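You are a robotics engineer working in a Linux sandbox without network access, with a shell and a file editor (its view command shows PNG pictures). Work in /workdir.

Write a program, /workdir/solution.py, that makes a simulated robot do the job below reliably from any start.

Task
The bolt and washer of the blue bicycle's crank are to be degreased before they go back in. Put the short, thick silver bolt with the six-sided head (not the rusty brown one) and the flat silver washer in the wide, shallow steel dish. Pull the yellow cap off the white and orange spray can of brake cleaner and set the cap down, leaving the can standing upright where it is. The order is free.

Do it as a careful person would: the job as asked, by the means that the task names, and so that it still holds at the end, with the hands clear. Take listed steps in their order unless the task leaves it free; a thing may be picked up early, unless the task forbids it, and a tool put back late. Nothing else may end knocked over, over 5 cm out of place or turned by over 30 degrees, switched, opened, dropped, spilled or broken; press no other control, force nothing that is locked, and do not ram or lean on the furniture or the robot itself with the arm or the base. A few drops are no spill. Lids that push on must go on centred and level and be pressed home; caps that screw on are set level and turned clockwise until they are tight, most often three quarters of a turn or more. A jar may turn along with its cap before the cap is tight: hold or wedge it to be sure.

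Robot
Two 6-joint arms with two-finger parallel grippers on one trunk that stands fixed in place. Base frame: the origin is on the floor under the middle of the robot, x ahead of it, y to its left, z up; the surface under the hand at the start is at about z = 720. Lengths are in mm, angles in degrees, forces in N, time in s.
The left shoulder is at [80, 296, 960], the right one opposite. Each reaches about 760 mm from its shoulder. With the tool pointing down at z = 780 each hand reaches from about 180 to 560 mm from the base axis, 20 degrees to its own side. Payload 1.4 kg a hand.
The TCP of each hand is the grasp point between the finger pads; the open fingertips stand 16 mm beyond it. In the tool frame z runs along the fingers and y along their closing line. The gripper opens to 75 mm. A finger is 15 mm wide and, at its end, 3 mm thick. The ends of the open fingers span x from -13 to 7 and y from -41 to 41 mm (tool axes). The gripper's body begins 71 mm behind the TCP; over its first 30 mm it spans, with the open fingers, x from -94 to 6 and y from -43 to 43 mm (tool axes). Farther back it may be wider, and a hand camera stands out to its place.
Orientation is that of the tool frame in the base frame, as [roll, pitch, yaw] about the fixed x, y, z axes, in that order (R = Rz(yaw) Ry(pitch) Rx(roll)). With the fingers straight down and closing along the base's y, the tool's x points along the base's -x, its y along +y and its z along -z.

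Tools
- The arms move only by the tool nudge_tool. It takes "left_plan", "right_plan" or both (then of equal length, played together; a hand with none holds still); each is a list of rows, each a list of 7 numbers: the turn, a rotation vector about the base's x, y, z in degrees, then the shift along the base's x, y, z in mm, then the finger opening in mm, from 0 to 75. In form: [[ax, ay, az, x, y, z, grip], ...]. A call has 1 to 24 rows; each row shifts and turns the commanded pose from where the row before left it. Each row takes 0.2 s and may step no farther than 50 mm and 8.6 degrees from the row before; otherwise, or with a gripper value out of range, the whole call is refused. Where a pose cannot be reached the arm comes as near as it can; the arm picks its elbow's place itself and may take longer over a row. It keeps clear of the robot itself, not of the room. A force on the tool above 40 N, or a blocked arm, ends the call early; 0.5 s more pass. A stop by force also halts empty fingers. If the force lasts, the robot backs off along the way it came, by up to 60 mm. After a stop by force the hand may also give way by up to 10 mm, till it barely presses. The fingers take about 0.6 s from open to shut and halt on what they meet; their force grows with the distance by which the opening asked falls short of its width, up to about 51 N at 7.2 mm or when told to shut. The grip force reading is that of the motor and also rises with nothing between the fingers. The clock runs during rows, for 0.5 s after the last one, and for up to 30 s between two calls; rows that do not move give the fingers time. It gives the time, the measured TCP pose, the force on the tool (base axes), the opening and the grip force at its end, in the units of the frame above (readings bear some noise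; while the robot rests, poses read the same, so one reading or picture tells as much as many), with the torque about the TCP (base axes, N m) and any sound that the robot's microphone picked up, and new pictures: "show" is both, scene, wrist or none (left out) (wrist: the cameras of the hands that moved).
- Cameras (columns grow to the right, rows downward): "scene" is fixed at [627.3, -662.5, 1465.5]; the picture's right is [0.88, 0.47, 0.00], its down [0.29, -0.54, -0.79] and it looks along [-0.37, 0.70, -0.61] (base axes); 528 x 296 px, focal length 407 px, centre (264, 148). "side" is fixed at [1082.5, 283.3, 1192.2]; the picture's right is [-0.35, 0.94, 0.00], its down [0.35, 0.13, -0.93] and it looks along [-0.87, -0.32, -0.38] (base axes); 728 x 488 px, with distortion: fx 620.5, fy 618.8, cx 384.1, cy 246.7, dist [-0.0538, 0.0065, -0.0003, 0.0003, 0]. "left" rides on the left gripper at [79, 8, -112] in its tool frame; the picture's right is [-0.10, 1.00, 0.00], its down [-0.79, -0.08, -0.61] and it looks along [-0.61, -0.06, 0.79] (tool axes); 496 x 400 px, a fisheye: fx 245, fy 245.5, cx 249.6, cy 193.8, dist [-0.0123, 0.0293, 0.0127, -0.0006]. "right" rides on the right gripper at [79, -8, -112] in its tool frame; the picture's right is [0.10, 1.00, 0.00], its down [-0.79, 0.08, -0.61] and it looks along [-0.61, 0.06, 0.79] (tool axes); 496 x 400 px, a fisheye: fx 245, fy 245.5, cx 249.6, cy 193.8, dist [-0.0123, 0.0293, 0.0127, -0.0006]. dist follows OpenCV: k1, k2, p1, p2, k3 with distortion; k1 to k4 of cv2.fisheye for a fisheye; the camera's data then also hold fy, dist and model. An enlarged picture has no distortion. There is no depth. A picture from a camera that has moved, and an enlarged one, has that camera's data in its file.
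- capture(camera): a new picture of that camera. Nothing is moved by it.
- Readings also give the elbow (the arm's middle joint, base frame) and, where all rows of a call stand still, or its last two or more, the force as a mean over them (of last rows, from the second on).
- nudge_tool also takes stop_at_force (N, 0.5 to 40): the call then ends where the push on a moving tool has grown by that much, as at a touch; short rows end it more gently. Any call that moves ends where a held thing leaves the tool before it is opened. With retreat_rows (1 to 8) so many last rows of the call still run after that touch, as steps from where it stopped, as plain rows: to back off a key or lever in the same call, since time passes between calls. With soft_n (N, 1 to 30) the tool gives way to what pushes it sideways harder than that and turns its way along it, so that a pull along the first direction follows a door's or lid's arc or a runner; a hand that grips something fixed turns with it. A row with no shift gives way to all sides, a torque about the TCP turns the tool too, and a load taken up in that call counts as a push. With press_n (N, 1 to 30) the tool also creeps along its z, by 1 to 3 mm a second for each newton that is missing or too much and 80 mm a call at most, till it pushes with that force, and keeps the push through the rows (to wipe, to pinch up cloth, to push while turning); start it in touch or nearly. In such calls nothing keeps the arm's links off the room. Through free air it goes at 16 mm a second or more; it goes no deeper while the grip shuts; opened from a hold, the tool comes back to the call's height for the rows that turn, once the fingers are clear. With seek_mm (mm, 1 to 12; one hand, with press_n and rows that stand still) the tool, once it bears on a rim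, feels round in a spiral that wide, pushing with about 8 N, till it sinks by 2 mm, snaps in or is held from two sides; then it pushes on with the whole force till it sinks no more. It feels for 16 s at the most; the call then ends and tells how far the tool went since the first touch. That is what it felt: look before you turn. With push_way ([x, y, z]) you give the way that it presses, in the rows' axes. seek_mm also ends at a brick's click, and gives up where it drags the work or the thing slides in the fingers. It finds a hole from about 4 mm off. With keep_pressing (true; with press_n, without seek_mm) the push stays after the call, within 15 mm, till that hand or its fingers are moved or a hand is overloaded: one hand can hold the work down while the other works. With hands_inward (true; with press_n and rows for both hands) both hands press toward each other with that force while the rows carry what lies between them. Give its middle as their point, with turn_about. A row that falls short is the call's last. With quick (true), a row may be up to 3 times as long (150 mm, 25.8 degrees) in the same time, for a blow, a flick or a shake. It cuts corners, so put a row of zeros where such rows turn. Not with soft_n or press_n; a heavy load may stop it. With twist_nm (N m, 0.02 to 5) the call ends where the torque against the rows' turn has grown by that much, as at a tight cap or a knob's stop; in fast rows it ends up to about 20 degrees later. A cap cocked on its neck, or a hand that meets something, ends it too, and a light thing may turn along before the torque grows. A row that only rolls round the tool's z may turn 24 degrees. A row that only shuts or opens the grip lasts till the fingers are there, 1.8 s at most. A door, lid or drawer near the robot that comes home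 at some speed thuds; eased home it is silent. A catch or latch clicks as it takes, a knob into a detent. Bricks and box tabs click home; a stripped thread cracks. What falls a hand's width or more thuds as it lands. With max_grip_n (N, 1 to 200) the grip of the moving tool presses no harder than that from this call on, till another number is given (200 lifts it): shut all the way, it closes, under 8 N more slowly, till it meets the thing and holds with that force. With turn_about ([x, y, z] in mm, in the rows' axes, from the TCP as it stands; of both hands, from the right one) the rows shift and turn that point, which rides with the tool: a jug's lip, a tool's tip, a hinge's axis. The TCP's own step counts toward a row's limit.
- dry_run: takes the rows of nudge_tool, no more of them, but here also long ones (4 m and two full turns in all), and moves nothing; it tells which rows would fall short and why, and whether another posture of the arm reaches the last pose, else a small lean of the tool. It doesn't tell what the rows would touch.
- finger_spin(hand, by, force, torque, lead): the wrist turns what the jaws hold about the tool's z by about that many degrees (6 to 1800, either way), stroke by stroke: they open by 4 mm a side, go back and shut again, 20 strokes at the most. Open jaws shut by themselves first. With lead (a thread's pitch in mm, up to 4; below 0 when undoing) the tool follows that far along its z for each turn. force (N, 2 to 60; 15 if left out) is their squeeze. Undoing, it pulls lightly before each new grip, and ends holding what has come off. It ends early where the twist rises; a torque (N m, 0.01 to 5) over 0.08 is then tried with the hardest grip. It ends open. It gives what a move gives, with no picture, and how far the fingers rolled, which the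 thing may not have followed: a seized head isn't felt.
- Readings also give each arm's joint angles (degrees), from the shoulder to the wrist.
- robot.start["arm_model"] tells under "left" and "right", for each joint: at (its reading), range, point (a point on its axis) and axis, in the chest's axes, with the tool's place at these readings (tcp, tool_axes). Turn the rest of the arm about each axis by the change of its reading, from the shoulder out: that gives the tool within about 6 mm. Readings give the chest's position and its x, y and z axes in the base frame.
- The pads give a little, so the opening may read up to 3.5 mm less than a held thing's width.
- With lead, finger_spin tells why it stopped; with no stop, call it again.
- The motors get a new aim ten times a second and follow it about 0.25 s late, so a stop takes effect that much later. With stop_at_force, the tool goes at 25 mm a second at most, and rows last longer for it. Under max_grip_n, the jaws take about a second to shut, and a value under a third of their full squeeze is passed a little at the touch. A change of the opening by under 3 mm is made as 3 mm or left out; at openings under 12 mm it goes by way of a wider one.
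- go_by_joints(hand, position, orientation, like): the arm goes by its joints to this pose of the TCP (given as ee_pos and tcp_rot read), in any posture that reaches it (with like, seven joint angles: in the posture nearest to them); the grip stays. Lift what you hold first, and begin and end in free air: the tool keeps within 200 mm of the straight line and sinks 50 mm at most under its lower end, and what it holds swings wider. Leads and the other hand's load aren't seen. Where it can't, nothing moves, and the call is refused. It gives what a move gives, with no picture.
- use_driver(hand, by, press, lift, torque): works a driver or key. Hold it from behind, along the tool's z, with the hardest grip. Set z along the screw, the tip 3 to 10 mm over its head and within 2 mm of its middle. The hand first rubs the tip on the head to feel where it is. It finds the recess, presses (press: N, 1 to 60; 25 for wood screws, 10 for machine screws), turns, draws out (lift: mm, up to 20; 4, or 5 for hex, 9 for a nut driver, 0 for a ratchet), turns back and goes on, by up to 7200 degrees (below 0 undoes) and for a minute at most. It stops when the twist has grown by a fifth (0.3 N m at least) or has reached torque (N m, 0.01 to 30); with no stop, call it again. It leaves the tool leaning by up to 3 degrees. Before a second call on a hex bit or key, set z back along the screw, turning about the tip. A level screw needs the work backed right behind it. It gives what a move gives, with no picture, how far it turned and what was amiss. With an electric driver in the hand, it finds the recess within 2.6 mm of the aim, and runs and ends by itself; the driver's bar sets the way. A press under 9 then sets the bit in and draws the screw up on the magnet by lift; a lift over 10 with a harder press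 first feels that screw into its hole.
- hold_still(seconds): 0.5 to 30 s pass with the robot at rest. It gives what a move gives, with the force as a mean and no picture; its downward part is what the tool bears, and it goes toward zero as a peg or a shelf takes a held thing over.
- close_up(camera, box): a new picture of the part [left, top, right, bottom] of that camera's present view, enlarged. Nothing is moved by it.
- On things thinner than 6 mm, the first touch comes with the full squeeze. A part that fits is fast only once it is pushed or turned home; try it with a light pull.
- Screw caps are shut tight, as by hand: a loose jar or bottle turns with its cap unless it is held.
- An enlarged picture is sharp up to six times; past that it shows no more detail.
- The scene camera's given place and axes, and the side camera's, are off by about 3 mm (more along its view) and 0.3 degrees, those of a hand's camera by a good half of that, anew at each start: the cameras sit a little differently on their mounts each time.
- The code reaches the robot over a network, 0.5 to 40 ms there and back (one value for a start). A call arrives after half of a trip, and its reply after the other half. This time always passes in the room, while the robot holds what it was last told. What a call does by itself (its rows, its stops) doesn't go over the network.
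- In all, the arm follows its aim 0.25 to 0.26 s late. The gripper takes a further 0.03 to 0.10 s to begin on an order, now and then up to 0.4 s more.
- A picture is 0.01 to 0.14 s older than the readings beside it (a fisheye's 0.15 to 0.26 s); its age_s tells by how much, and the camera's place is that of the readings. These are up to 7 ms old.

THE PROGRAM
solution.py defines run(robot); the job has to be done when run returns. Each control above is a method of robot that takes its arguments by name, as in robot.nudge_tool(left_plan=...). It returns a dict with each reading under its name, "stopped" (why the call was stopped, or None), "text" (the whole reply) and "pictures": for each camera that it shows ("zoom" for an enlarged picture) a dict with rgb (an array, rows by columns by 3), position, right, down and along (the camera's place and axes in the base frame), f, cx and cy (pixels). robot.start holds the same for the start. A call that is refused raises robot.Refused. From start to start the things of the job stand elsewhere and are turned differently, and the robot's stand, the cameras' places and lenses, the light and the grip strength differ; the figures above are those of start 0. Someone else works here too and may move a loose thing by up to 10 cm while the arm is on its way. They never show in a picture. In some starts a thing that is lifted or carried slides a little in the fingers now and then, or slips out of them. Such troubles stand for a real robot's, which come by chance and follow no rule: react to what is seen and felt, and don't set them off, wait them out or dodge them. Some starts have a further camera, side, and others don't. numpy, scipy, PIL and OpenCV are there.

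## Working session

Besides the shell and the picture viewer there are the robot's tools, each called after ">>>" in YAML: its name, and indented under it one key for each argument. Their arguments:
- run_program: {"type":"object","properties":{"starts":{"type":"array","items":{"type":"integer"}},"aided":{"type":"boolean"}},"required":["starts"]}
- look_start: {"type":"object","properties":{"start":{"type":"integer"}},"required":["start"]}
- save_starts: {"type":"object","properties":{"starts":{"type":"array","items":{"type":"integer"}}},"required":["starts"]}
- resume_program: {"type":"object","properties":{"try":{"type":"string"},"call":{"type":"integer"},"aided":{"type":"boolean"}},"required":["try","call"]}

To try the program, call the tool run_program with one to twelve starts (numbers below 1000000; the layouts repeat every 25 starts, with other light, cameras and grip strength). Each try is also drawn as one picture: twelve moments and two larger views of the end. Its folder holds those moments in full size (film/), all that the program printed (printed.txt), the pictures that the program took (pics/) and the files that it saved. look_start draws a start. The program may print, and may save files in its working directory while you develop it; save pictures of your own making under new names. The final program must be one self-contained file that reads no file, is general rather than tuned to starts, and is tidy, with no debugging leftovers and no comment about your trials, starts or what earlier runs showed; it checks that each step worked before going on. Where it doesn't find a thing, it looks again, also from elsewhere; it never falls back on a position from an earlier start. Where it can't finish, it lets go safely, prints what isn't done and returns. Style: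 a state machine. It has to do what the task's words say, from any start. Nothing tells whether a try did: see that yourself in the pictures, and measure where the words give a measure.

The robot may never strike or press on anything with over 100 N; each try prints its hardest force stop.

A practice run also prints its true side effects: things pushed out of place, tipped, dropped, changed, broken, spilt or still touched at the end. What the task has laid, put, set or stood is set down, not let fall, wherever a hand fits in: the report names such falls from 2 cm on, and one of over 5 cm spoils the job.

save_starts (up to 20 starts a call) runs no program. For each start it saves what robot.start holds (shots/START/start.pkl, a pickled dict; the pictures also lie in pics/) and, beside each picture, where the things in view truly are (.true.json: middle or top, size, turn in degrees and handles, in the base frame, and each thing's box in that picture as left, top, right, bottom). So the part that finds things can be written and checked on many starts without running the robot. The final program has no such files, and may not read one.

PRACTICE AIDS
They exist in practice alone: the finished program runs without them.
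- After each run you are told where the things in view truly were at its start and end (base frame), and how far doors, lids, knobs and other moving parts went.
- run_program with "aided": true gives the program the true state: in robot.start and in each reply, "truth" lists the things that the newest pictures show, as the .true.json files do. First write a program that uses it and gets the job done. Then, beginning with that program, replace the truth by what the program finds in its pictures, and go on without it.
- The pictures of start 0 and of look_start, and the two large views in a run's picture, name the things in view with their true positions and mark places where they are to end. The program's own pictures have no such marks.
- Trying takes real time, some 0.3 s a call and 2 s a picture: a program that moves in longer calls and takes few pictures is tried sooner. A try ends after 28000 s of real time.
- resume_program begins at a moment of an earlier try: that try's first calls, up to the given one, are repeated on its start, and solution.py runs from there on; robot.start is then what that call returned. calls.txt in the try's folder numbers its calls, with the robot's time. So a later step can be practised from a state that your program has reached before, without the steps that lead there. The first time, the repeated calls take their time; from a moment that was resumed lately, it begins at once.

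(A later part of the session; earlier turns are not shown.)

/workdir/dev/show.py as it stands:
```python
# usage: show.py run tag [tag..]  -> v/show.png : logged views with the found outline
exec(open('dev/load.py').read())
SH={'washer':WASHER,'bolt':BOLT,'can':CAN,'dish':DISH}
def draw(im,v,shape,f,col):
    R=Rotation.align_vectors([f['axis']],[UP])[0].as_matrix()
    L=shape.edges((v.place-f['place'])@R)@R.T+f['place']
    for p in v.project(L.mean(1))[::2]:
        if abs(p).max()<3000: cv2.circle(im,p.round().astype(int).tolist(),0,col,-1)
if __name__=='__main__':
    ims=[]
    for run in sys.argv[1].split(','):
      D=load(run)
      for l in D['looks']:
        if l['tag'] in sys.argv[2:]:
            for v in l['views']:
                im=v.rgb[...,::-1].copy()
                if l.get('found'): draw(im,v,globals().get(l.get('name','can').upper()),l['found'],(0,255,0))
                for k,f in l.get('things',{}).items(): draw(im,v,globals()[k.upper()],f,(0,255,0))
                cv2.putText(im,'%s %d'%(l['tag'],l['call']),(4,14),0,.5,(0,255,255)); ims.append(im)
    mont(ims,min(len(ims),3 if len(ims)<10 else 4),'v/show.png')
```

```bash
cd /workdir; sed -n 281,560p parts/60_job.py
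```

```text
        arm = self.arm
        self.rest(self.rig.other(arm))
        arm.set_grip(OPENINGS[self.task])
        if arm.stance[2] > CRUISE - 50 or apart(arm.stance, self.stance) > 80:
            self.go_above(arm, self.stance)
            self.watch(arm)
        for height in (100, 60 if self.task == "cap" else 32):
            if not self.still_clear(arm, self.stance, arm.grip, self.task):
                return self.plan_pick
            self.go(arm, shifted(self.stance, up=height))
            if not self.aim(self.watch(arm)):
                return self.plan_pick
        return self.pinch

    def pinch(self):
        arm = self.arm
        arm.creep(shifted(self.stance, up=45 if self.task == "cap" else 14))
        if not self.aim(self.rig.look(arm)):
            return self.plan_pick
        if arm.creep(self.stance, beyond=8.0 if self.task == "washer" else 0.0):
            arm.strain(arm.joints, -3.0 * UP)
        trace("down", arm.stance - self.stance)  #DBG
        arm.set_grip(0.0)
        least, most = WIDTHS[self.task]
        if not least < arm.width < most:
            raise Trouble(f"the fingers missed the {self.task}")
        self.tilt = self.level_tilt(self.stance)
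        arm.take(LOOSE[self.task].points(self.things.pop(self.task)), stance_pose(self.stance))
        if self.task == "cap":
            return self.lift_cap
        arm.move(shifted(self.stance, up=36), 8.0)
        return self.carry

    # ------------------------------------------------------------------ states: carrying and setting down

    def settings(self, arm, spots, tilts):
        """The stances in which the arm could set its load on these spots, with their merits.

        A washer that has flipped up between the fingers is set down leaning, so that it lies flat.
        """
        by_its_faces = arm.holds and arm.width < 6
        angles = fan(arm, spots.mean(0), range(-75, 76, 15), tilts, (-18, 18) if by_its_faces else (0,))
        stances = np.vstack([pinching(spot, angles, 4.0) for spot in spots])
        stances[:, 2] += np.repeat(spots[:, 2], len(angles)) - arm.lowest(stances, arm.width)
        return stances, self.room.merit(arm, stances, OPENINGS[self.task], self.task, [(0, 25), (0, 55)])

    def dish_spots(self):
        """Free places on the dish's floor."""
        spots = np.r_[self.things["dish"].place[:2], TABLE + DISH_FLOOR] + np.vstack([circle(16, 6), circle(30, 10)])
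        return spots[self.room.unclaimed(spots, 16, but="dish")]

    def bare_spots(self, near):
        """The best few places of bare top near a point, with what speaks against each."""
        spots = grid((220, 620, -400, 400), 20).reshape(-1, 3).astype(float)
        spots = spots[self.room.unclaimed(spots, 65)]
        roughness = self.rig.map.highest(self.rig.map.unlike, spots, 48 if self.task == "cap" else 36)
        costs = 600 * np.maximum(roughness - 0.16, 0) + 0.08 * apart(spots, near)
        best = np.argsort(costs)[:40]
        return spots[best], costs[best] - costs.min()

    def destination(self):
        """Where to set the load: a part in the dish, or else where the other hand can take it over."""
        arm, tilt = self.arm, np.clip(self.tilt, 0, 85)
        tilts = [value for value in tilt + np.arange(-35, 26, 5) if 0 <= value <= 60]
        if self.task != "cap":
            stances, merits = self.settings(arm, self.dish_spots(), [value for value in tilts if value >= tilt - 25])
            merits -= 0.5 * abs(stances[:, 4] - tilt) + 0.3 * apart(stances, self.things["dish"].place)
            if np.isfinite(merits.max()):
                return stances[merits.argmax()]
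        spots, costs = self.bare_spots(arm.stance if self.task == "cap" else np.array([340.0, -20.0 * arm.side]))
        stances, merits = self.settings(arm, spots, tilts)
        merits -= 1.5 * abs(stances[:, 4] - tilt) + np.repeat(costs, len(stances) // len(spots))
        if np.isinf(merits.max()):
            raise Trouble(f"there is no place to set the {self.task} down")
        return stances[merits.argmax()]

    def check_grip(self):
        if not self.arm.holds:
            raise Trouble(f"the {self.task} slipped out of the fingers")

    def carry(self):
        arm = self.arm
        self.watch(arm)
        self.check_grip()
        goal, before = self.destination(), dict(self.things)
        trace("destination", goal)  #DBG
        self.go(arm, shifted(goal, up=45))
        self.watch(arm)
        self.check_grip()
        if any(apart(thing.place, before[name].place) > 12 for name, thing in self.things.items()):
            return self.carry
        self.stance = goal
        return self.set_down

    def set_down(self):
        arm = self.arm
        if not arm.creep(self.stance, beyond=15.0) or arm.stance[2] > self.stance[2] + 22:
            raise Trouble(f"the {self.task} found no support where it should")
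        trace("down", arm.stance - self.stance)  #DBG
        self.things[self.task] = Found(arm.let_go(min(arm.width + 20, OPEN)), UP, 0.0)
        arm.move(shifted(arm.stance, up=75 if self.task == "cap" else 60), 10.0)
        return self.check_cap if self.task == "cap" else self.check_part

    def check_part(self):
        """See that the part lies about where it was set; a bolt may tip over and roll."""
        if self.room.floor(self.sight(self.watch(self.arm), 55).place):
            self.done.add(self.task)
        return self.choose

    # ------------------------------------------------------------------ states: the cap

    def plan_cap(self):
        """Choose which hand holds the can and which pulls the cap; they must face each other."""
        can, options = self.things["can"].place, []
        angles = np.arange(40.0, 141.0, 4.0)
        for holder in self.rig.arms:
            puller = self.rig.other(holder)
            holds = np.array([(*can[:2], TABLE + HOLD_HEIGHT, -holder.side * angle, HOLD_TILT, 0) for angle in angles])
            holds = shifted(holds, ahead=-HOLD_BACK)
            hold_merits = self.room.merit(holder, holds, OPEN, "can", [(-35, 0), (-65, 0)])
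            angle, tilt = (values.ravel() for values in np.meshgrid(angles, np.arange(35.0, 86.0, 5.0)))
            pulls = np.column_stack([-puller.side * angle, tilt, 0 * tilt])
            pulls = shifted(pinching(np.r_[can[:2], TABLE + PULL_HEIGHT], pulls, 16.0), ahead=-PULL_BACK)
            pull_merits = self.room.merit(puller, pulls, OPEN, "can", [(-35, 0), (-65, 0), (0, LIFT), (-65, LIFT)])
            skew = abs(angles[:, None] + angle - 180)
            merits = hold_merits[:, None] + pull_merits - 0.3 * abs(tilt - 50) - 0.08 * skew ** 2
            hold, pull = np.unravel_index(merits.argmax(), merits.shape)
            options.append((merits.max(), holder, holds[hold], pulls[pull]))
            trace("option", holder.name, float(merits.max()), holds[hold], pulls[pull])  #DBG
        merit, self.holder, self.hold, self.stance = max(options, key=lambda option: option[0])
        if merit < 0:
            raise Trouble("the hands cannot get at the can from two sides")
        self.arm = self.rig.other(self.holder)
        return self.approach_can

    def approach_can(self):
        before = self.things["can"].place
        for arm, stance in ((self.holder, self.hold), (self.arm, self.stance)):
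            self.go_above(arm, stance, back=90)
            arm.set_grip(OPEN)
            self.watch(arm)
        clear = self.still_clear(self.holder, shifted(self.hold, ahead=-65), OPEN, "can")
        if not clear or apart(self.things["can"].place, before) > 8:
            return self.plan_cap
        for stance in (self.hold, self.stance):
            stance[:3] += self.things["can"].place - before
        return self.hold_can

    def grip_can(self, arm, stance):
        """Slide the open fingers around the can or its cap, aiming by the hand's camera, and shut them."""
        place = self.things["can"].place
        self.go(arm, shifted(stance, ahead=-65, up=8))
        for short in (38, 0):
            view = self.rig.look(arm)
            found, _ = follow([view], CAN, place, 12, 0 if view.located else 10)
            trace("aim", arm.name, view.located, found, found.place - place)  #DBG
            keep("aim", views=[view], found=found)  #DBG
            if found.fit < CAN.least_fit:
                raise Trouble("the can is not where it was")
            goal = stance + np.r_[found.place - place, 0, 0, 0]
            if arm.creep(shifted(goal, ahead=-short), level_way(stance)) and apart(arm.stance, goal) > short + 6:
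                raise Trouble(f"the {arm.name} hand met something on its way to the can")
        arm.set_grip(0.0)
        if not 58 < arm.width < 70:
            raise Trouble(f"the {arm.name} hand missed the can")
        self.things["can"] = replace(found, place=np.r_[found.place[:2], place[2]])
        return self.things["can"].place - place

    def hold_can(self):
        self.stance[:3] += self.grip_can(self.holder, self.hold)
        return self.grip_cap

    def grip_cap(self):
        self.grip_can(self.arm, self.stance)
        return self.pull_cap

    def pull_cap(self):
        """Pull ever harder, with the other hand pressing the can down as hard, till the cap gives."""
        arm, holder = self.arm, self.holder
        joints, holding, start = arm.joints, holder.joints, arm.pose
        for force in np.arange(3.0, 31.0, 1.5):
            holder.strain(holding, -(force + 1) * UP)
            arm.strain(joints, force * UP)
            if arm.pose[2, 3] > start[2, 3] + 8 + 0.4 * force:
                break
        else:
            raise Trouble("the cap does not come off")
        trace("pulled", force, arm.pose[:3, 3] - start[:3, 3])  #DBG
        cap = Found(np.r_[self.things["can"].place[:2], TABLE + CAP_FOOT + CAP_HEIGHT / 2], UP, 1.0)
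        arm.take(CAP.points(cap), start)
        self.room.capped, self.stance = False, pose_stance(start)
        self.tilt = self.stance[4]
        return self.lift_cap

    def lift_cap(self):
        """Raise the cap well clear of the nozzle and take it aside; then let go of the can."""
        lifted, other = shifted(self.stance, up=LIFT), self.rig.other(self.arm)
        self.arm.creep(lifted, UP)
        if self.room.on_can(lifted):
            self.arm.move(shifted(lifted, ahead=-65), 10.0)
        self.withdraw(other)
        self.rest(other)
        return self.carry

    def check_cap(self):
        """See that the cap is on the top, and that the can stands there without it."""
        self.go_above(self.arm, (*self.arm.stance[:4], 15, 0), back=60)
        views = [self.watch(self.arm), self.rig.scene_view()]
        self.sight(views[0])
        place = self.things["can"].place
        found, share = follow([self.room.unobstructed(view, "can") for view in views], BARE_CAN, place, 12)
        trace("check can", found, share)  #DBG
        if found.fit < BARE_CAN.least_fit or shows_cap(views, place, 8):
            raise Trouble("the can is not seen standing without its cap")
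        self.done.add("cap")
        return self.choose

    # ------------------------------------------------------------------ states: trouble and the end

    def withdraw(self, arm):
        """Open the hand and take it back the way it came."""
        height, over_can = arm.stance[2] - TABLE, self.room.on_can(arm.stance)
        around_can = over_can and 70 < height < 190
        arm.let_go(OPEN if around_can or arm.width > 45 else OPENINGS["bolt"])
        if around_can:
            arm.move(shifted(arm.stance, ahead=-65), 8.0)
        elif over_can or height < 70:
            arm.move(shifted(arm.stance, up=50), 8.0)

    def recover(self):
        """Free the hands, or carry on with what one still holds; then look anew for what is in doubt."""
        arm = self.arm
        arm.play(arm.still(4))
        self.withdraw(self.rig.other(arm))
        if self.stance is not None:
            self.room.shunned.append(self.stance.copy())
        if arm.holds:
            self.tries[self.task] += 1
            self.rest(self.rig.other(arm))
            if self.tries[self.task] > MOST_TRIES:
                return self.put_down
            return self.lift_cap if self.task == "cap" and self.room.on_can(arm.stance) else self.carry
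        if len(arm.load):
            self.last_seen[self.task] = arm.pose[:3, 3]
        self.withdraw(arm)
        for each in (arm, self.rig.other(arm)):
            self.watch(each)
            self.rest(each)
        if self.task in self.things:
            self.last_seen[self.task] = self.things.pop(self.task).place
        return self.survey if self.rig.left.sightings or self.rig.right.sightings else self.calibrate

    def put_down(self):
        """Set the load on whatever is below it."""
        arm = self.arm
        arm.creep(np.r_[arm.stance[:2], TABLE, arm.stance[3:]])
        self.withdraw(arm)
        return self.choose

    def finish(self):
        if self.arm.holds:
            return self.put_down
        for arm in self.rig.arms:
            self.rest(arm)
        return None


def run(robot):
    Job(robot).run()
```

```bash
cd /workdir; cat dev/t41.py; cat dev/load.py; cat dev/show2.py; cat dev/edit.py; cat /tmp/trk.py; ls runs | tail -40
```

```text
import sys; __name__='m'
exec(open('dev/show.py').read())
Found.__repr__ = lambda f: "<%s%s fit %.2f>" % (f.place.round(1), "" if f.axis[2] > .99 else f.axis.round(2), f.fit)
D=load('runs/022_start16')['looks']; ims=[]
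W=[l for l in D if l['tag']=='watch' and 93<=l['call']<=137]
pickle.dump([dict(l,views=[v.__dict__ for v in l['views']]) for l in W],open('/tmp/w16.pkl','wb'))
for l in W:
    p=l['things']['dish']['place']; vs=l['views']
    print(l['call'],[v.located for v in vs])
    for sel in ([vs[0]],[vs[1]],vs):
        t0=time.time()
        best=max((follow(sel,DISH,p+(dx,dy,0),24) for dx in range(-96,97,48) for dy in range(-96,97,48)),key=lambda r:r[0].fit)
        best=follow(sel,DISH,best[0].place,6)
        print('   ',len(sel),best,'%.1fs'%(time.time()-t0))
    print('    marks',np.array(likely_places(vs,DISH,around(p,STRAY),1))[:,:2].round().tolist())
    for v in vs:
        im=v.rgb[...,::-1].copy(); draw(im,v,DISH,best[0].__dict__,(0,255,0)); ims.append(im)
mont(ims[:8],4,'v/show.png')
import glob,pickle,json,time,sys
def trace(*a): pass
for f in sorted(glob.glob('/workdir/parts/*.py')): exec(compile(open(f).read(),f,'exec'))
exec(open('/workdir/dev/mont.py').read().split("if __name__")[0])
np.set_printoptions(suppress=True,linewidth=200,precision=2)
def unstrip(o):
    if isinstance(o,tuple) and len(o)==2 and isinstance(o[0],str) and o[0]=='View':
        v=View.__new__(View); v.__dict__.update(o[1]); return v
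    if isinstance(o,dict): return {k:unstrip(v) for k,v in o.items()}
    if isinstance(o,list): return [unstrip(v) for v in o]
    return o
def load(run): return unstrip(pickle.load(open(run+'/log.pkl','rb')))
def truth(n):
    th={}
    for f in glob.glob(f'/workdir/shots/{n%25}/pics/*.true.json'):
        for t in json.load(open(f))['things']: th[t['name']]=np.array(t['centre'])
    return th
class Fake:
    def __init__(s,n): s.start=pickle.load(open(f'/workdir/shots/{n}/start.pkl','rb'))
import sys; __name__='m'
exec(open('dev/show.py').read())
run,tags,lo,hi=sys.argv[1],sys.argv[2].split(','),int(sys.argv[3]),int(sys.argv[4]); ims=[]
for l in load(run)['looks']:
    if l['tag'] in tags and lo<=l['call']<=hi:
        for v in l['views']:
            im=v.rgb[...,::-1].copy()
            if l.get('found'): draw(im,v,globals().get(l.get('name','can').upper()),l['found'],(0,255,0))
            for k,f in l.get('things',{}).items(): draw(im,v,globals()[k.upper()],f,(0,255,0))
            cv2.putText(im,'%s %d'%(l['tag'],l['call']),(4,14),0,.5,(0,255,255)); ims.append(im)
mont(ims,min(len(ims),3 if len(ims)<10 else 4),'v/show.png')
def edit(p,*pairs):
    s=open('/workdir/parts/'+p).read()
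    for a,b in pairs:
        assert s.count(a)>=1,(p,a); s=s.replace(a,b)
    open('/workdir/parts/'+p,'w').write(s)
def cut(p,a,b):
    s=open('/workdir/parts/'+p).read(); i=s.index(a); return s[i:s.index(b,i)]
import re,glob,sys,numpy as np
for name in ('dish','can'):
    rows=[]
    for f in sum((glob.glob('runs/%s_*/trace.txt'%r) for r in sys.argv[1:]),[]):
        for l in open(f):
            m=re.match(r'\[(\d+) \d+\] track %s <\[(.*?)\] fit ([-\d.]+)> ([\d.]+)'%name,l)
            if m: rows.append((float(m[3]),float(m[4]),f.split('/')[1],int(m[1]),m[2]))
    a=np.array([r[:2] for r in rows]); print(name,len(a),'share<.5:',(a[:,1]<.5).sum(),'share .5-1',((a[:,1]>=.5)&(a[:,1]<1)).sum(),'pct',np.percentile(a[a[:,1]>.5,0],[1,3,10,50]))
    for r in sorted(rows):
        if r[1]>.5 and r[0]<(.38 if name=='dish' else .42): print('  ',*r)
010_start0
011_start4
012_start14
013_start14
014_start0
014_start12
014_start3
014_start7
015_start0
015_start12
015_start3
015_start7
016_start10
016_start19
016_start2
016_start23
016_start5
016_start8
017_start10
017_start12
017_start2
017_start23
018_start10
018_start12
018_start2
018_start23
019_start1
019_start19
019_start21
019_start23
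019_start5
019_start9
020_start9
021_start9
022_start1
022_start16
022_start19
022_start21
022_start5
022_start9
```

```bash
cd /workdir; cat runs/022_start5/printed.txt; grep -v "nudge\|creep\|locate" runs/022_start5/trace.txt | cut -c1-220 | head -150
```

```text
INJECTED slip of washer at [530.  91. 781. -23.  32.   0.]
carry: slip
pinch: the fingers missed the washer
INJECTED slip of bolt at [479. -51. 805.  29.  38.  -0.]
carry: slip
INJECTED slip of cap at [674. -41. 904.  85.  87.  -5.]
lift_cap: slip
hold_can: a move was stopped: a pose is out of reach
lift_cap: the left hand fell short of its place
recover: the left hand fell short of its place
Not done: the washer is not in the dish
calls 903, robot time 846, real 1783, cpu 377
[0 0] STATE calibrate
[8 0] route left 18 0 [[251.0, 106.0, 1030.0, -0.0, -0.0, 1.0], [300.0, 300.0, 965.0, 0.0, 10.0, 0.0]]
[9 4] route right 18 0 [[260.0, -463.0, 990.0, -0.0, 0.0, -1.0], [300.0, -300.0, 965.0, -0.0, 10.0, -0.0]]
[12 6] route left 18 0 [[306.0, 301.0, 962.0, 4.0, 14.0, -1.0], [300.0, 300.0, 965.0, 0.0, 10.0, 0.0]]
[15 10] route right 18 0 [[304.0, -294.0, 961.0, -0.0, 8.0, -0.0], [300.0, -300.0, 965.0, -0.0, 10.0, -0.0]]
[18 11] route left 18 0 [[298.0, 300.0, 964.0, 1.0, 10.0, -0.0], [330.0, 150.0, 965.0, -20.0, 15.0, 0.0]]
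[21 14] route right 18 0 [[299.0, -298.0, 965.0, 0.0, 10.0, -0.0], [330.0, -150.0, 965.0, 20.0, 15.0, -0.0]]
[24 17] route left 18 0 [[323.0, 150.0, 961.0, -20.0, 14.0, 0.0], [450.0, 220.0, 965.0, -10.0, 30.0, 0.0]]
[27 20] route right 18 0 [[329.0, -160.0, 967.0, 20.0, 15.0, -1.0], [450.0, -220.0, 965.0, 10.0, 30.0, -0.0]]
[30 23] mount left [-2.33  0.23  2.67]
[30 23] mount right [-0.34 -0.27 -0.73]
[30 23] STATE survey
[30 23] route left 18 0 [[441.0, 219.0, 967.0, -10.0, 30.0, 0.0], [450.0, 220.0, 965.0, -10.0, 30.0, 0.0]]
[37 25] route right 18 0 [[444.0, -221.0, 964.0, 10.0, 29.0, -0.0], [450.0, -220.0, 965.0, 10.0, 30.0, -0.0]]
[44 27] route left 18 0 [[446.0, 221.0, 965.0, -10.0, 29.0, 0.0], [330.0, 150.0, 965.0, -20.0, 15.0, 0.0]]
[53 30] route right 18 0 [[447.0, -221.0, 966.0, 10.0, 30.0, -0.0], [330.0, -150.0, 965.0, 20.0, 15.0, -0.0]]
[66 33] route left 18 0 [[335.0, 148.0, 962.0, -20.0, 15.0, -0.0], [300.0, 300.0, 965.0, 0.0, 10.0, 0.0]]
[75 36] route right 18 0 [[332.0, -152.0, 965.0, 20.0, 15.0, 0.0], [300.0, -300.0, 965.0, -0.0, 10.0, -0.0]]
[84 40] seek can <[674.9 -32.4 808. ] fit 0.46> 8 True
[84 40] seek dish <[486. 194. 762.] fit 0.55> 8 True
[84 40] seek washer <[582.   39.6 721. ] fit 0.85> 17 True
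[84 40] seek bolt <[ 461.  -177.8  735.5] fit 0.53> 17 True
[84 40] STATE choose
[84 40] STATE plan_pick
[84 40] option left 321.22 [580.23  40.12 736.83 -16.51  35.     0.  ]
[84 40] option right 312.28 [579.44  37.93 736.43  33.06  40.     0.  ]
[84 40] STATE approach
[84 40] route right 18 0 [[302.0, -300.0, 964.0, -0.0, 10.0, 0.0], [290.0, -400.0, 985.0, -0.0, 5.0, -0.0]]
[86 74] route left 18 0 [[302.0, 300.0, 965.0, 0.0, 10.0, 0.0], [558.0, 67.0, 948.0, -15.0, 33.0, 0.0]]
[89 78] track can <[674.9 -32.4 808. ] fit 0.72> 1.80
[89 78] track dish <[486. 194. 762.] fit 0.84> 1.00
[89 78] route left 18 0 [[555.0, 72.0, 951.0, -15.0, 33.0, -0.0], [580.0, 40.0, 837.0, -17.0, 35.0, 0.0]]
[92 80] track can <[673.9 -31.4 808. ] fit 0.68> 1.45
[92 80] track dish <[485. 194. 762.] fit 0.82> 1.01
[93 80] sight washer <[580.8  39.6 721. ] fit 0.97> [-1.2  0.   0. ] 1
[93 80] route left 18 0 [[580.0, 41.0, 845.0, -16.0, 36.0, -0.0], [579.0, 40.0, 769.0, -17.0, 35.0, 0.0]]
[96 82] track can <[674.9 -31.4 808. ] fit 0.70> 1.18
[96 82] track dish <[485. 195. 762.] fit 0.75> 1.08
[97 82] sight washer <[580.8  39.6 721. ] fit 0.96> [0. 0. 0.] 1
[97 82] STATE pinch
[105 89] sight washer <[580.8  39.6 721. ] fit 0.95> [0. 0. 0.] 1
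[114 98] down [-1.42  1.19 -1.02  0.11 -0.12  0.2 ]
[116 102] STATE carry
[118 102] track can <[674.9 -31.4 808. ] fit 0.69> 1.17
[118 102] track dish <[485. 195. 762.] fit 0.74> 1.13
[118 102] route left 18 500 [[574.0, 41.0, 761.0, -17.0, 34.0, 0.0], [475.0, 153.0, 821.0, -33.0, 31.0, 0.0], [496.0, 196.0, 795.0, -14.0, 35.0, 0.0]]
[123 109] TROUBLE slip
[123 109] STATE recover
[130 115] track can <[674.9 -31.4 808. ] fit 0.75> 1.19
[130 115] track dish <[485. 194. 762.] fit 0.77> 1.41
[130 115] route left 18 0 [[526.0, 91.0, 819.0, -23.0, 31.0, 0.0], [290.0, 400.0, 985.0, 0.0, 5.0, 0.0]]
[133 118] track can <[674.9 -31.4 808. ] fit 0.76> 1.06
[133 118] track dish <[485. 193. 762.] fit 0.80> 1.92
[136 120] track can <[674.9 -30.4 808. ] fit 0.75> 1.13
[136 120] track dish <[485. 193. 762.] fit 0.72> 1.84
[139 123] track can <[674.9 -31.4 808. ] fit 0.68> 1.32
[139 123] track dish <[486. 194. 762.] fit 0.65> 2.00
[139 123] STATE survey
[139 123] route left 18 0 [[290.0, 399.0, 982.0, 0.0, 5.0, -0.0], [450.0, 220.0, 965.0, -10.0, 30.0, 0.0]]
[142 127] track can <[674.9 -31.4 808. ] fit 0.70> 1.85
[142 127] track dish <[486. 194. 762.] fit 0.76> 1.81
[147 127] route right 18 0 [[289.0, -400.0, 985.0, -0.0, 5.0, 0.0], [450.0, -220.0, 965.0, 10.0, 30.0, -0.0]]
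[150 131] track can <[674.9 -30.4 808. ] fit 0.76> 1.31
[150 131] track dish <[486. 195. 762.] fit 0.70> 1.90
[154 131] route left 18 0 [[446.0, 224.0, 964.0, -10.0, 29.0, 0.0], [330.0, 150.0, 965.0, -20.0, 15.0, 0.0]]
[157 134] track can <[674.9 -32.4 808. ] fit 0.72> 1.23
[157 134] track dish <[486. 193. 762.] fit 0.74> 1.93
[164 134] route right 18 0 [[446.0, -222.0, 965.0, 10.0, 29.0, -0.0], [330.0, -150.0, 965.0, 20.0, 15.0, -0.0]]
[167 137] track can <[674.9 -31.4 808. ] fit 0.74> 1.35
[167 137] track dish <[486. 193. 762.] fit 0.75> 1.51
[174 137] route left 18 0 [[335.0, 150.0, 964.0, -20.0, 16.0, -0.0], [300.0, 300.0, 965.0, 0.0, 10.0, 0.0]]
[177 140] track can <[674.9 -30.4 808. ] fit 0.74> 1.50
[177 140] track dish <[485. 194. 762.] fit 0.70> 1.70
[183 140] route right 18 0 [[332.0, -147.0, 964.0, 20.0, 15.0, 0.0], [300.0, -300.0, 965.0, -0.0, 10.0, -0.0]]
[186 144] track can <[674.9 -30.4 808. ] fit 0.77> 1.00
[186 144] track dish <[486. 195. 762.] fit 0.67> 2.00
[192 144] seek washer <[542.4 103.6 721. ] fit 0.74> 17 True
[192 144] STATE choose
[192 144] STATE plan_pick
[192 144] option left 306.83 [543.32 102.41 737.26 -52.15  20.     0.  ]
[192 144] option right 275.13 [541.66  99.45 735.91  79.93  45.     0.  ]
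[192 144] STATE approach
[192 144] route right 18 0 [[304.0, -299.0, 964.0, 0.0, 10.0, -0.0], [290.0, -400.0, 985.0, -0.0, 5.0, -0.0]]
[193 154] route left 18 0 [[301.0, 299.0, 965.0, -0.0, 10.0, 0.0], [507.0, 145.0, 951.0, -45.0, 18.0, 0.0]]
[196 157] track can <[674.9 -32.4 808. ] fit 0.72> 1.90
[196 157] track dish <[485. 193. 762.] fit 0.81> 1.52
[196 157] route left 18 0 [[506.0, 149.0, 958.0, -44.0, 19.0, 1.0], [543.0, 102.0, 837.0, -52.0, 20.0, 0.0]]
[199 160] track can <[674.9 -31.4 808. ] fit 0.77> 1.17
[199 160] track dish <[485. 194. 762.] fit 0.82> 1.36
[199 160] route left 18 0 [[542.0, 105.0, 844.0, -52.0, 20.0, 0.0], [543.0, 102.0, 769.0, -52.0, 20.0, 0.0]]
[202 162] track can <[674.9 -32.4 808. ] fit 0.75> 1.11
[202 162] track dish <[484. 194. 762.] fit 0.79> 1.41
[202 162] STATE pinch
[219 178] down [ 1.78  0.52 -1.72  0.22  1.01  0.3 ]
[220 179] TROUBLE the fingers missed the washer
[220 179] STATE recover
[227 186] track can <[674.9 -31.4 808. ] fit 0.74> 1.09
[227 186] track dish <[484. 194. 762.] fit 0.77> 1.42
[227 186] route left 18 500 [[541.0, 102.0, 774.0, -52.0, 20.0, -0.0], [474.0, 161.0, 879.0, -39.0, 14.0, -0.0], [290.0, 400.0, 985.0, 0.0, 5.0, 0.0]]
[230 189] track can <[674.9 -33.4 808. ] fit 0.74> 1.24
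[230 189] track dish <[485. 193. 762.] fit 0.74> 1.70
[233 191] track can <[674.9 -32.4 808. ] fit 0.77> 1.00
[233 191] track dish <[486. 193. 762.] fit 0.73> 1.87
[236 194] track can <[674.9 -31.4 808. ] fit 0.70> 1.33
[236 194] track dish <[486. 195. 762.] fit 0.64> 2.00
[236 194] STATE survey
[236 194] route left 18 0 [[289.0, 398.0, 980.0, 0.0, 5.0, -0.0], [450.0, 220.0, 965.0, -10.0, 30.0, 0.0]]
[239 198] track can <[674.9 -31.4 808. ] fit 0.72> 1.86
[239 198] track dish <[486. 193. 762.] fit 0.76> 1.80
[243 198] route right 18 0 [[288.0, -400.0, 984.0, -0.0, 5.0, -0.0], [450.0, -220.0, 965.0, 10.0, 30.0, -0.0]]
[246 202] track can <[674.9 -30.4 808. ] fit 0.76> 1.30
[246 202] track dish <[486. 195. 762.] fit 0.68> 1.92
[251 202] route left 18 0 [[446.0, 223.0, 966.0, -10.0, 30.0, -0.0], [330.0, 150.0, 965.0, -20.0, 15.0, 0.0]]
[254 205] track can <[674.9 -32.4 808. ] fit 0.73> 1.23
[254 205] track dish <[486. 193. 762.] fit 0.75> 1.93
[261 205] route right 18 0 [[445.0, -223.0, 964.0, 10.0, 29.0, -0.0], [330.0, -150.0, 965.0, 20.0, 15.0, -0.0]]
[264 208] track can <[674.9 -31.4 808. ] fit 0.74> 1.36
[264 208] track dish <[486. 194. 762.] fit 0.74> 1.54
[272 208] route left 18 0 [[335.0, 151.0, 964.0, -20.0, 15.0, -0.0], [300.0, 300.0, 965.0, 0.0, 10.0, 0.0]]
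[275 212] track can <[674.9 -30.4 808. ] fit 0.75> 1.51
[275 212] track dish <[486. 193. 762.] fit 0.70> 1.71
[280 212] route right 18 0 [[334.0, -149.0, 964.0, 20.0, 15.0, 0.0], [300.0, -300.0, 965.0, -0.0, 10.0, -0.0]]
[283 215] track can <[674.9 -30.4 808. ] fit 0.78> 1.00
[283 215] track dish <[486. 194. 762.] fit 0.68> 2.00
[289 215] seek washer <[ 778.8 -167.6  721. ] fit 0.38> 17 True
[289 215] route left 18 0 [[303.0, 297.0, 963.0, 0.0, 10.0, 0.0], [540.0, 170.0, 965.0, -60.0, 40.0, 0.0]]
[292 226] track can <[673.9 -31.4 808. ] fit 0.73> 1.86
[292 226] track dish <[485. 194. 762.] fit 0.80> 1.10
[295 226] route right 18 0 [[303.0, -301.0, 963.0, -0.0, 10.0, -0.0], [540.0, -170.0, 965.0, 60.0, 40.0, -0.0]]
[298 230] track can <[674.9 -31.4 808. ] fit 0.75> 1.90
[298 230] track dish <[485. 194. 762.] fit 0.65> 2.00
[302 230] seek washer <[508.8 124.8 721. ] fit 0.51> 25 True
[302 230] route left 18 0 [[535.0, 172.0, 967.0, -59.0, 40.0, 0.0], [400.0, 380.0, 965.0, 15.0, 20.0, 0.0]]
[305 243] track can <[674.9 -32.4 808. ] fit 0.74> 2.00
[305 243] track dish <[485. 194. 762.] fit 0.78> 2.00
[309 243] route right 18 0 [[536.0, -174.0, 966.0, 59.0, 40.0, -0.0], [400.0, -380.0, 965.0, -15.0, 20.0, -0.0]]
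[312 248] track can <[673.9 -30.4 808. ] fit 0.71> 2.00
[312 248] track dish <[486. 194. 762.] fit 0.84> 1.00
[318 248] seek washer <[508.8 124.8 721. ] fit 0.52> 33 True
[318 248] route left 18 0 [[404.0, 377.0, 962.0, 14.0, 20.0, -0.0], [250.0, 170.0, 965.0, -40.0, 0.0, 0.0]]
[321 263] track can <[674.9 -30.4 808. ] fit 0.78> 1.00
[321 263] track dish <[486. 193. 762.] fit 0.72> 1.66
[328 263] route right 18 0 [[405.0, -375.0, 962.0, -14.0, 20.0, 0.0], [250.0, -170.0, 965.0, 40.0, 0.0, -0.0]]
[331 268] track can <[674.9 -30.4 808. ] fit 0.79> 1.00
[331 268] track dish <[486. 194. 762.] fit 0.84> 1.00
[339 268] seek washer <[508.8 124.8 721. ] fit 0.52> 41 True
[339 268] STATE choose
[339 268] STATE plan_pick
[339 268] option left 312.98 [ 456.68 -172.65  753.41  -50.     45.      0.  ]
[339 268] option right 313.31 [ 456.34 -179.22  754.61   16.97   30.      0.  ]
```

```bash
cd /workdir; awk '{n=substr($1,2)+0} n>=200 && n<=227' runs/022_start5/trace.txt | cut -c1-200; grep -v "nudge\|creep\|locate\|track" runs/022_start5/trace.txt | cut -c1-220 | awk '{n=substr($1,2)+0} n>=339' | grep -v "route.* 18 0 " | head -120
```

```text
[200 162]    nudge left 5 [548.9 102.3 775.1] F [0.3 1.1 2.2] w 38.00 g 0.10 
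[201 162] locate left True [546.39 103.13 776.76] [ 0.57 -0.49  0.17] [-0.01  0.14 -0.05]
[202 162] track can <[674.9 -32.4 808. ] fit 0.75> 1.11
[202 162] track dish <[484. 194. 762.] fit 0.79> 1.41
[202 162] STATE pinch
[202 162] creep left [ -3.07  -0.72 -25.51] [ 0.17  0.86 -0.44]
[203 163]    nudge left 3 [546.5 102.  767.1] F [-2.5  0.7  2.4] w 38.00 g 0.10 
[203 163] creep left [ -0.68  -0.53 -17.41] [ 0.32  0.28 -0.25]
[204 164]    nudge left 3 [546.4 101.6 761.8] F [-0.3  0.2  2.1] w 38.00 g 0.00 
[204 164] creep left [ -0.6   -0.19 -12.08] [ 0.29  0.14 -0.22]
[205 165]    nudge left 2 [545.6 102.3 757.4] F [0.2 0.5 2.4] w 38.00 g 0.10 
[205 165] creep left [ 0.2  -0.97 -7.69] [ 0.29  0.14 -0.22]
[206 166]    nudge left 2 [544.7 101.8 753.5] F [-2.6  1.2  0.8] w 38.00 g 0.00 
[206 166] creep left [ 1.08 -0.49 -3.69] [ 0.16 -0.19 -0.17]
[207 167]    nudge left 2 [543.7 102.2 749.2] F [-5.5  2.5  0.6] w 38.00 g 0.00 
[207 167] creep left [ 2.06 -0.94  0.72] [-0.06 -0.57 -0.22]
[208 167] locate left True [540.93 103.25 750.2 ] [-0.34 -0.1  -0.34] [-0.04 -0.06 -0.01]
[208 167] creep left [  2.4   -0.83 -12.95] [-0.02 -0.52 -0.21]
[209 168]    nudge left 2 [543.9 101.7 744.2] F [-6.   1.9  1.3] w 38.00 g 0.10 
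[209 168] creep left [ 2.18 -0.4  -7.94] [ 0.03 -0.6  -0.18]
[210 169]    nudge left 2 [545.7 100.9 742.6] F [-6.6  2.3  1.5] w 38.00 g 0.00 
[210 169] creep left [ 0.36  0.37 -6.37] [ 0.06 -0.46 -0.1 ]
[211 170]    nudge left 2 [546.2 101.3 741.2] F [-5.5  2.1  2.3] w 38.00 g 0.10 
[211 170] creep left [-0.14 -0.06 -5.02] [ 0.09 -0.32 -0.13]
[212 171]    nudge left 2 [546.6 100.9 738.1] F [-4.2  1.6  1.4] w 38.00 g 0.00 
[212 171] creep left [-0.56  0.3  -1.88] [ 0.06 -0.46 -0.1 ]
[213 172]    nudge left 2 [548.4 100.8 737.5] F [-3.4  1.8  2.1] w 38.00 g 0.00 
[213 172] creep left [-2.35  0.37 -1.42] [ 0.22  0.01 -0.18]
[214 173]    nudge left 2 [548.8 100.1 735.9] F [-0.5 -0.3  1.8] w 38.00 g 0.10 
[214 173] creep left [-2.73  1.05  0.09] [ 0.36  0.33 -0.14]
[215 174]    nudge left 2 [548.  100.5 734.1] F [-1.6  0.4  3.7] w 38.00 g 0.00 
[215 174] creep left [-1.92  0.62  1.89] [ 0.36  0.33 -0.14]
[216 175]    nudge left 2 [547.7 100.  734.2] F [ 5.7 -1.1  3.6] w 38.00 g 0.20 
[216 175] creep left [-1.58  1.12  1.7 ] [ 0.5   0.66 -0.09]
[217 176]    nudge left 2 [547.7 100.4 734.1] F [ 5.1 -1.8  4.8] w 38.00 g 0.00 
[217 176] creep left [-1.57  0.71  1.74] [ 0.61  0.85 -0.12]
[218 177]    nudge left 2 [547.7 100.1 734. ] F [-3.6  2.2  4.2] w 38.00 g 0.10 
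[218 177] creep left [-1.57  1.02  1.87] [ 0.53  0.79 -0.12]
[219 178]    nudge left 2 [547.9 101.6 734.1] F [ 5.7 -2.7  3.8] w 38.00 g 0.00 
[219 178] down [ 1.78  0.52 -1.72  0.22  1.01  0.3 ]
[220 179]    nudge left 3 [547.5 100.9 734.2] F [ 1.6 -0.3  2.6] w 0.00 g 40.80 
[220 179] TROUBLE the fingers missed the washer
[220 179] STATE recover
[221 180]    nudge left 4 [547.5 100.9 734.2] F [0.5 0.  3.3] w 0.00 g 40.50 
[222 181]    nudge right 2 [ 283.4 -411.1  989.4] F [ 1.3 -0.1  0.5] w 75.10 g 0.10 
[223 182]    nudge left 3 [548.  101.1 734.6] F [ 4.7 -1.4  0.8] w 0.00 g 40.80 
[224 184]    nudge left 3 [548.2 101.1 734.6] F [ 0.2 -1.   0. ] w 38.00 g 0.00 
[225 186]    nudge left 8 [545.1 102.4 773.6] F [ 1.1 -0.9 -1.6] w 38.00 g 0.00 
[226 186] locate left True [541.41 101.55 774.17] [-0.87 -1.6  -0.56] [ 0.08  0.15 -0.25]
[227 186] track can <[674.9 -31.4 808. ] fit 0.74> 1.09
[227 186] track dish <[484. 194. 762.] fit 0.77> 1.42
[227 186] route left 18 500 [[541.0, 102.0, 774.0, -52.0, 20.0, -0.0], [474.0, 161.0, 879.0, -39.0, 14.0, -0.0], [290.0, 400.0, 985.0, 0.0, 5.0, 0.0]]
[339 268] seek washer <[508.8 124.8 721. ] fit 0.52> 41 True
[339 268] STATE choose
[339 268] STATE plan_pick
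[339 268] option left 312.98 [ 456.68 -172.65  753.41  -50.     45.      0.  ]
[339 268] option right 313.31 [ 456.34 -179.22  754.61   16.97   30.      0.  ]
[339 268] STATE approach
[348 293] sight bolt <[ 461.1 -178.2  735.5] fit 0.63> [ 0.1  -0.35  0.  ] 1
[352 296] sight bolt <[ 461.2 -178.1  735.5] fit 0.64> [0.1 0.1 0. ] 1
[352 296] STATE pinch
[360 304] sight bolt <[ 461.3 -178.   735.5] fit 0.65> [0.1 0.1 0. ] 1
[365 311] down [-1.11 -0.41 -0.87  0.17  0.24  0.13]
[367 314] STATE carry
[369 314] route right 18 500 [[452.0, -181.0, 783.0, 17.0, 29.0, 0.0], [526.0, 148.0, 835.0, 46.0, 52.0, 0.0], [497.0, 189.0, 811.0, 49.0, 45.0, 0.0]]
[374 322] TROUBLE slip
[374 322] STATE recover
[389 335] STATE survey
[440 356] seek washer <[510.  124.8 721. ] fit 0.62> 17 True
[440 356] seek bolt <[554.6 -33.2 729.3][-0.93  0.2  -0.31] fit 0.44> 17 True
[453 395] seek washer <[508.8 124.8 721. ] fit 0.59> 25 True
[471 411] seek washer <[509.2 124.8 721. ] fit 0.59> 33 True
[490 428] seek washer <[509.2 124.8 721. ] fit 0.59> 41 True
[490 428] STATE choose
[490 428] STATE plan_pick
[490 428] option left 314.50 [548.6  -31.76 738.73 -13.97  40.     0.  ]
[490 428] option right 307.15 [550.37 -32.38 739.55 -11.65  25.     0.  ]
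[490 428] STATE approach
[498 449] sight bolt <[554.7 -34.9 729.3][-0.93  0.2  -0.31] fit 0.57> [ 0.1 -1.7  0. ] 1
[502 452] sight bolt <[554.4 -34.4 729.3][-0.93  0.2  -0.31] fit 0.59> [-0.35  0.55  0.  ] 1
[502 452] STATE pinch
[510 460] sight bolt <[551.3 -33.8 729.5][-0.93  0.3   0.19] fit 0.71> [-3.05  0.55  0.2 ] 1
[510 460] STATE plan_pick
[510 460] option left 315.37 [546.18 -31.55 739.33 -24.19  35.     0.  ]
[510 460] option right 305.91 [546.66 -32.02 739.61 -21.54  30.     0.  ]
[510 460] STATE approach
[514 464] sight bolt <[554.6 -35.1 729.3][-0.93  0.2  -0.31] fit 0.56> [ 3.25 -1.25 -0.2 ] 1
[514 464] STATE plan_pick
[514 464] option left 314.79 [548.55 -33.59 738.73 -14.12  40.     0.  ]
[514 464] option right 307.32 [550.32 -34.22 739.55 -11.81  25.     0.  ]
[514 464] STATE approach
[518 468] sight bolt <[554.7 -35.  729.3][-0.93  0.2  -0.31] fit 0.56> [0.1 0.1 0. ] 1
[522 472] sight bolt <[554.3 -34.4 729.3][-0.93  0.2  -0.31] fit 0.58> [-0.35  0.55  0.  ] 1
[522 472] STATE pinch
[530 480] sight bolt <[555.3 -34.8 729.3][-0.93  0.2  -0.31] fit 0.70> [ 1.   -0.35  0.  ] 1
[534 485] down [-0.1  -0.72  0.43 -0.25  0.01 -0.21]
[536 489] STATE carry
[538 489] destination [495.41 194.41 752.14 -14.12  40.     0.  ]
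[538 489] route left 18 500 [[547.0, -32.0, 764.0, -14.0, 40.0, 0.0], [508.0, 127.0, 807.0, -22.0, 48.0, 0.0], [495.0, 194.0, 797.0, -14.0, 40.0, 0.0]]
[544 494] STATE set_down
[555 506] down [1.98 0.14 0.45 0.04 1.15 0.06]
[558 511] STATE check_part
[562 511] sight bolt <[504.3 193.8 742.3][-0.93  0.2  -0.31] fit 0.53> [-0.35  1.   -1.37] 2
[562 511] STATE choose
[562 511] STATE plan_cap
[562 511] option left 199.28 [671.53 -23.06 820.   -68.    78.     0.  ] [673.92 -40.74 883.87  84.    85.     0.  ]
[562 511] option right 190.71 [673.34 -40.26 820.    80.    78.     0.  ] [671.38 -22.69 883.87 -68.    85.     0.  ]
[562 511] STATE approach_can
[573 548] STATE hold_can
[573 548] route left 18 500 [[588.0, 111.0, 954.0, -58.0, 44.0, 0.0], [640.0, 48.0, 864.0, -67.0, 71.0, 0.0], [645.0, 35.0, 828.0, -68.0, 78.0, 0.0]]
[578 553] aim left True <[674.9 -34.4 808. ] fit 0.69> [ 2. -1.  0.]
[586 560] aim left True <[675.9 -35.4 808. ] fit 0.73> [ 3. -2.  0.]
[596 572] STATE grip_cap
[601 575] aim right False <[669.9 -26.4 804. ] fit 0.71> [-6.  9. -4.]
[610 584] aim right False <[669.9 -32.4 800. ] fit 0.78> [-6.  3. -8.]
[618 593] STATE pull_cap
[624 601] pulled 6.00 [ 4.81  0.73 29.59]
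[624 601] STATE lift_cap
[628 607] TROUBLE slip
[628 607] STATE recover
[643 625] route left 18 500 [[645.0, 32.0, 807.0, -67.0, 79.0, -1.0], [621.0, 87.0, 867.0, -67.0, 79.0, -1.0], [290.0, 400.0, 985.0, 0.0, 5.0, 0.0]]
[650 634] STATE survey
[704 655] seek on can <[671.8 -31.2 873.5] fit 0.82> [ 0.9 -1.8 65.5]
[704 655] STATE choose
[704 655] STATE plan_cap
[704 655] option left 179.20 [667.53 -21.06 820.   -68.    78.     0.  ] [669.92 -38.74 883.87  84.    85.     0.  ]
[704 655] option right 205.78 [669.96 -38.35 820.    84.    78.     0.  ] [668.   -20.47 883.87 -72.    85.     0.  ]
[704 655] STATE approach_can
[710 665] STATE hold_can
[715 669] aim right True <[671.9 -31.4 808. ] fit 0.67> [2. 2. 0.]
[723 678] aim right False <[668.9 -28.4 798. ] fit 0.49> [ -1.   5. -10.]
[730 686] TROUBLE a move was stopped: a pose is out of reach
[730 686] STATE recover
[746 706] STATE survey
[798 726] STATE choose
[798 726] STATE plan_cap
[798 726] option left 173.75 [668.53 -22.06 820.   -68.    78.     0.  ] [670.92 -39.74 883.87  84.    85.     0.  ]
[798 726] option right 173.55 [670.34 -39.26 820.    80.    78.     0.  ] [669.   -21.47 883.87 -72.    85.     0.  ]
[798 726] STATE approach_can
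[804 736] STATE hold_can
[804 736] route left 18 500 [[595.0, 103.0, 952.0, -60.0, 45.0, 0.0], [643.0, 37.0, 853.0, -68.0, 78.0, 0.0], [643.0, 37.0, 828.0, -68.0, 78.0, 0.0]]
[809 740] aim left True <[671.9 -34.4 808. ] fit 0.70> [ 1. -3.  0.]
[817 748] aim left True <[671.9 -35.4 808. ] fit 0.69> [ 1. -4.  0.]
[826 758] STATE grip_cap
[831 761] aim right False <[661.9 -23.4 806. ] fit 0.70> [-10.  12.  -2.]
[839 770] aim right False <[660.9 -25.4 806. ] fit 0.67> [-11.  10.  -2.]
[847 779] STATE pull_cap
[849 782] pulled 3.00 [ 3.87  6.86 21.59]
[849 782] STATE lift_cap
[861 798] TROUBLE the left hand fell short of its place
[861 798] STATE recover
[863 801] route left 18 500 [[643.0, 47.0, 790.0, -68.0, 75.0, -4.0], [643.0, 47.0, 850.0, -68.0, 75.0, -4.0], [290.0, 400.0, 985.0, 0.0, 5.0, 0.0]]
[864 803] TROUBLE the left hand fell short of its place
[864 803] STATE recover
[873 813] STATE carry
[875 813] destination [ 592.22 -123.17  770.91   22.2    55.      0.  ]
[875 813] route right 18 500 [[656.0, -91.0, 959.0, 84.0, 86.0, -1.0], [634.0, -136.0, 941.0, 59.0, 61.0, -0.0], [592.0, -123.0, 816.0, 22.0, 55.0, 0.0]]
[881 820] STATE set_down
[895 834] down [ 2.93  0.85 -0.04  0.24  0.52 -0.44]
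[898 840] STATE check_cap
[902 842] sight cap <[ 559.9 -117.1  743. ] fit 0.51> [-36.     3.6  -12.49] 1
[902 842] check can <[658.9 -29.4 808. ] fit 0.55> 2.00
[902 842] STATE choose
[902 842] STATE finish
```

```bash
cd /workdir; python3 dev/show2.py runs/022_start5 watch 196 230; ls runs/022_start5 runs/022_start5/film; cat dev/show.py
```

```text
runs/022_start5:
calls.txt
film
film.png
log.pkl
pics
printed.txt
solution.py
trace.txt

runs/022_start5/film:
00_0s.png
01_249s.png
02_412s.png
03_538s.png
04_621s.png
05_652s.png
06_699s.png
07_717s.png
08_727s.png
09_760s.png
10_817s.png
11_846s.png
# usage: show.py run tag [tag..]  -> v/show.png : logged views with the found outline
exec(open('dev/load.py').read())
SH={'washer':WASHER,'bolt':BOLT,'can':CAN,'dish':DISH}
def draw(im,v,shape,f,col):
    R=Rotation.align_vectors([f['axis']],[UP])[0].as_matrix()
    L=shape.edges((v.place-f['place'])@R)@R.T+f['place']
    for p in v.project(L.mean(1))[::2]:
        if abs(p).max()<3000: cv2.circle(im,p.round().astype(int).tolist(),0,col,-1)
if __name__=='__main__':
    ims=[]
    for run in sys.argv[1].split(','):
      D=load(run)
      for l in D['looks']:
        if l['tag'] in sys.argv[2:]:
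            for v in l['views']:
                im=v.rgb[...,::-1].copy()
                if l.get('found'): draw(im,v,globals().get(l.get('name','can').upper()),l['found'],(0,255,0))
                for k,f in l.get('things',{}).items(): draw(im,v,globals()[k.upper()],f,(0,255,0))
                cv2.putText(im,'%s %d'%(l['tag'],l['call']),(4,14),0,.5,(0,255,255)); ims.append(im)
    mont(ims,min(len(ims),3 if len(ims)<10 else 4),'v/show.png')
```

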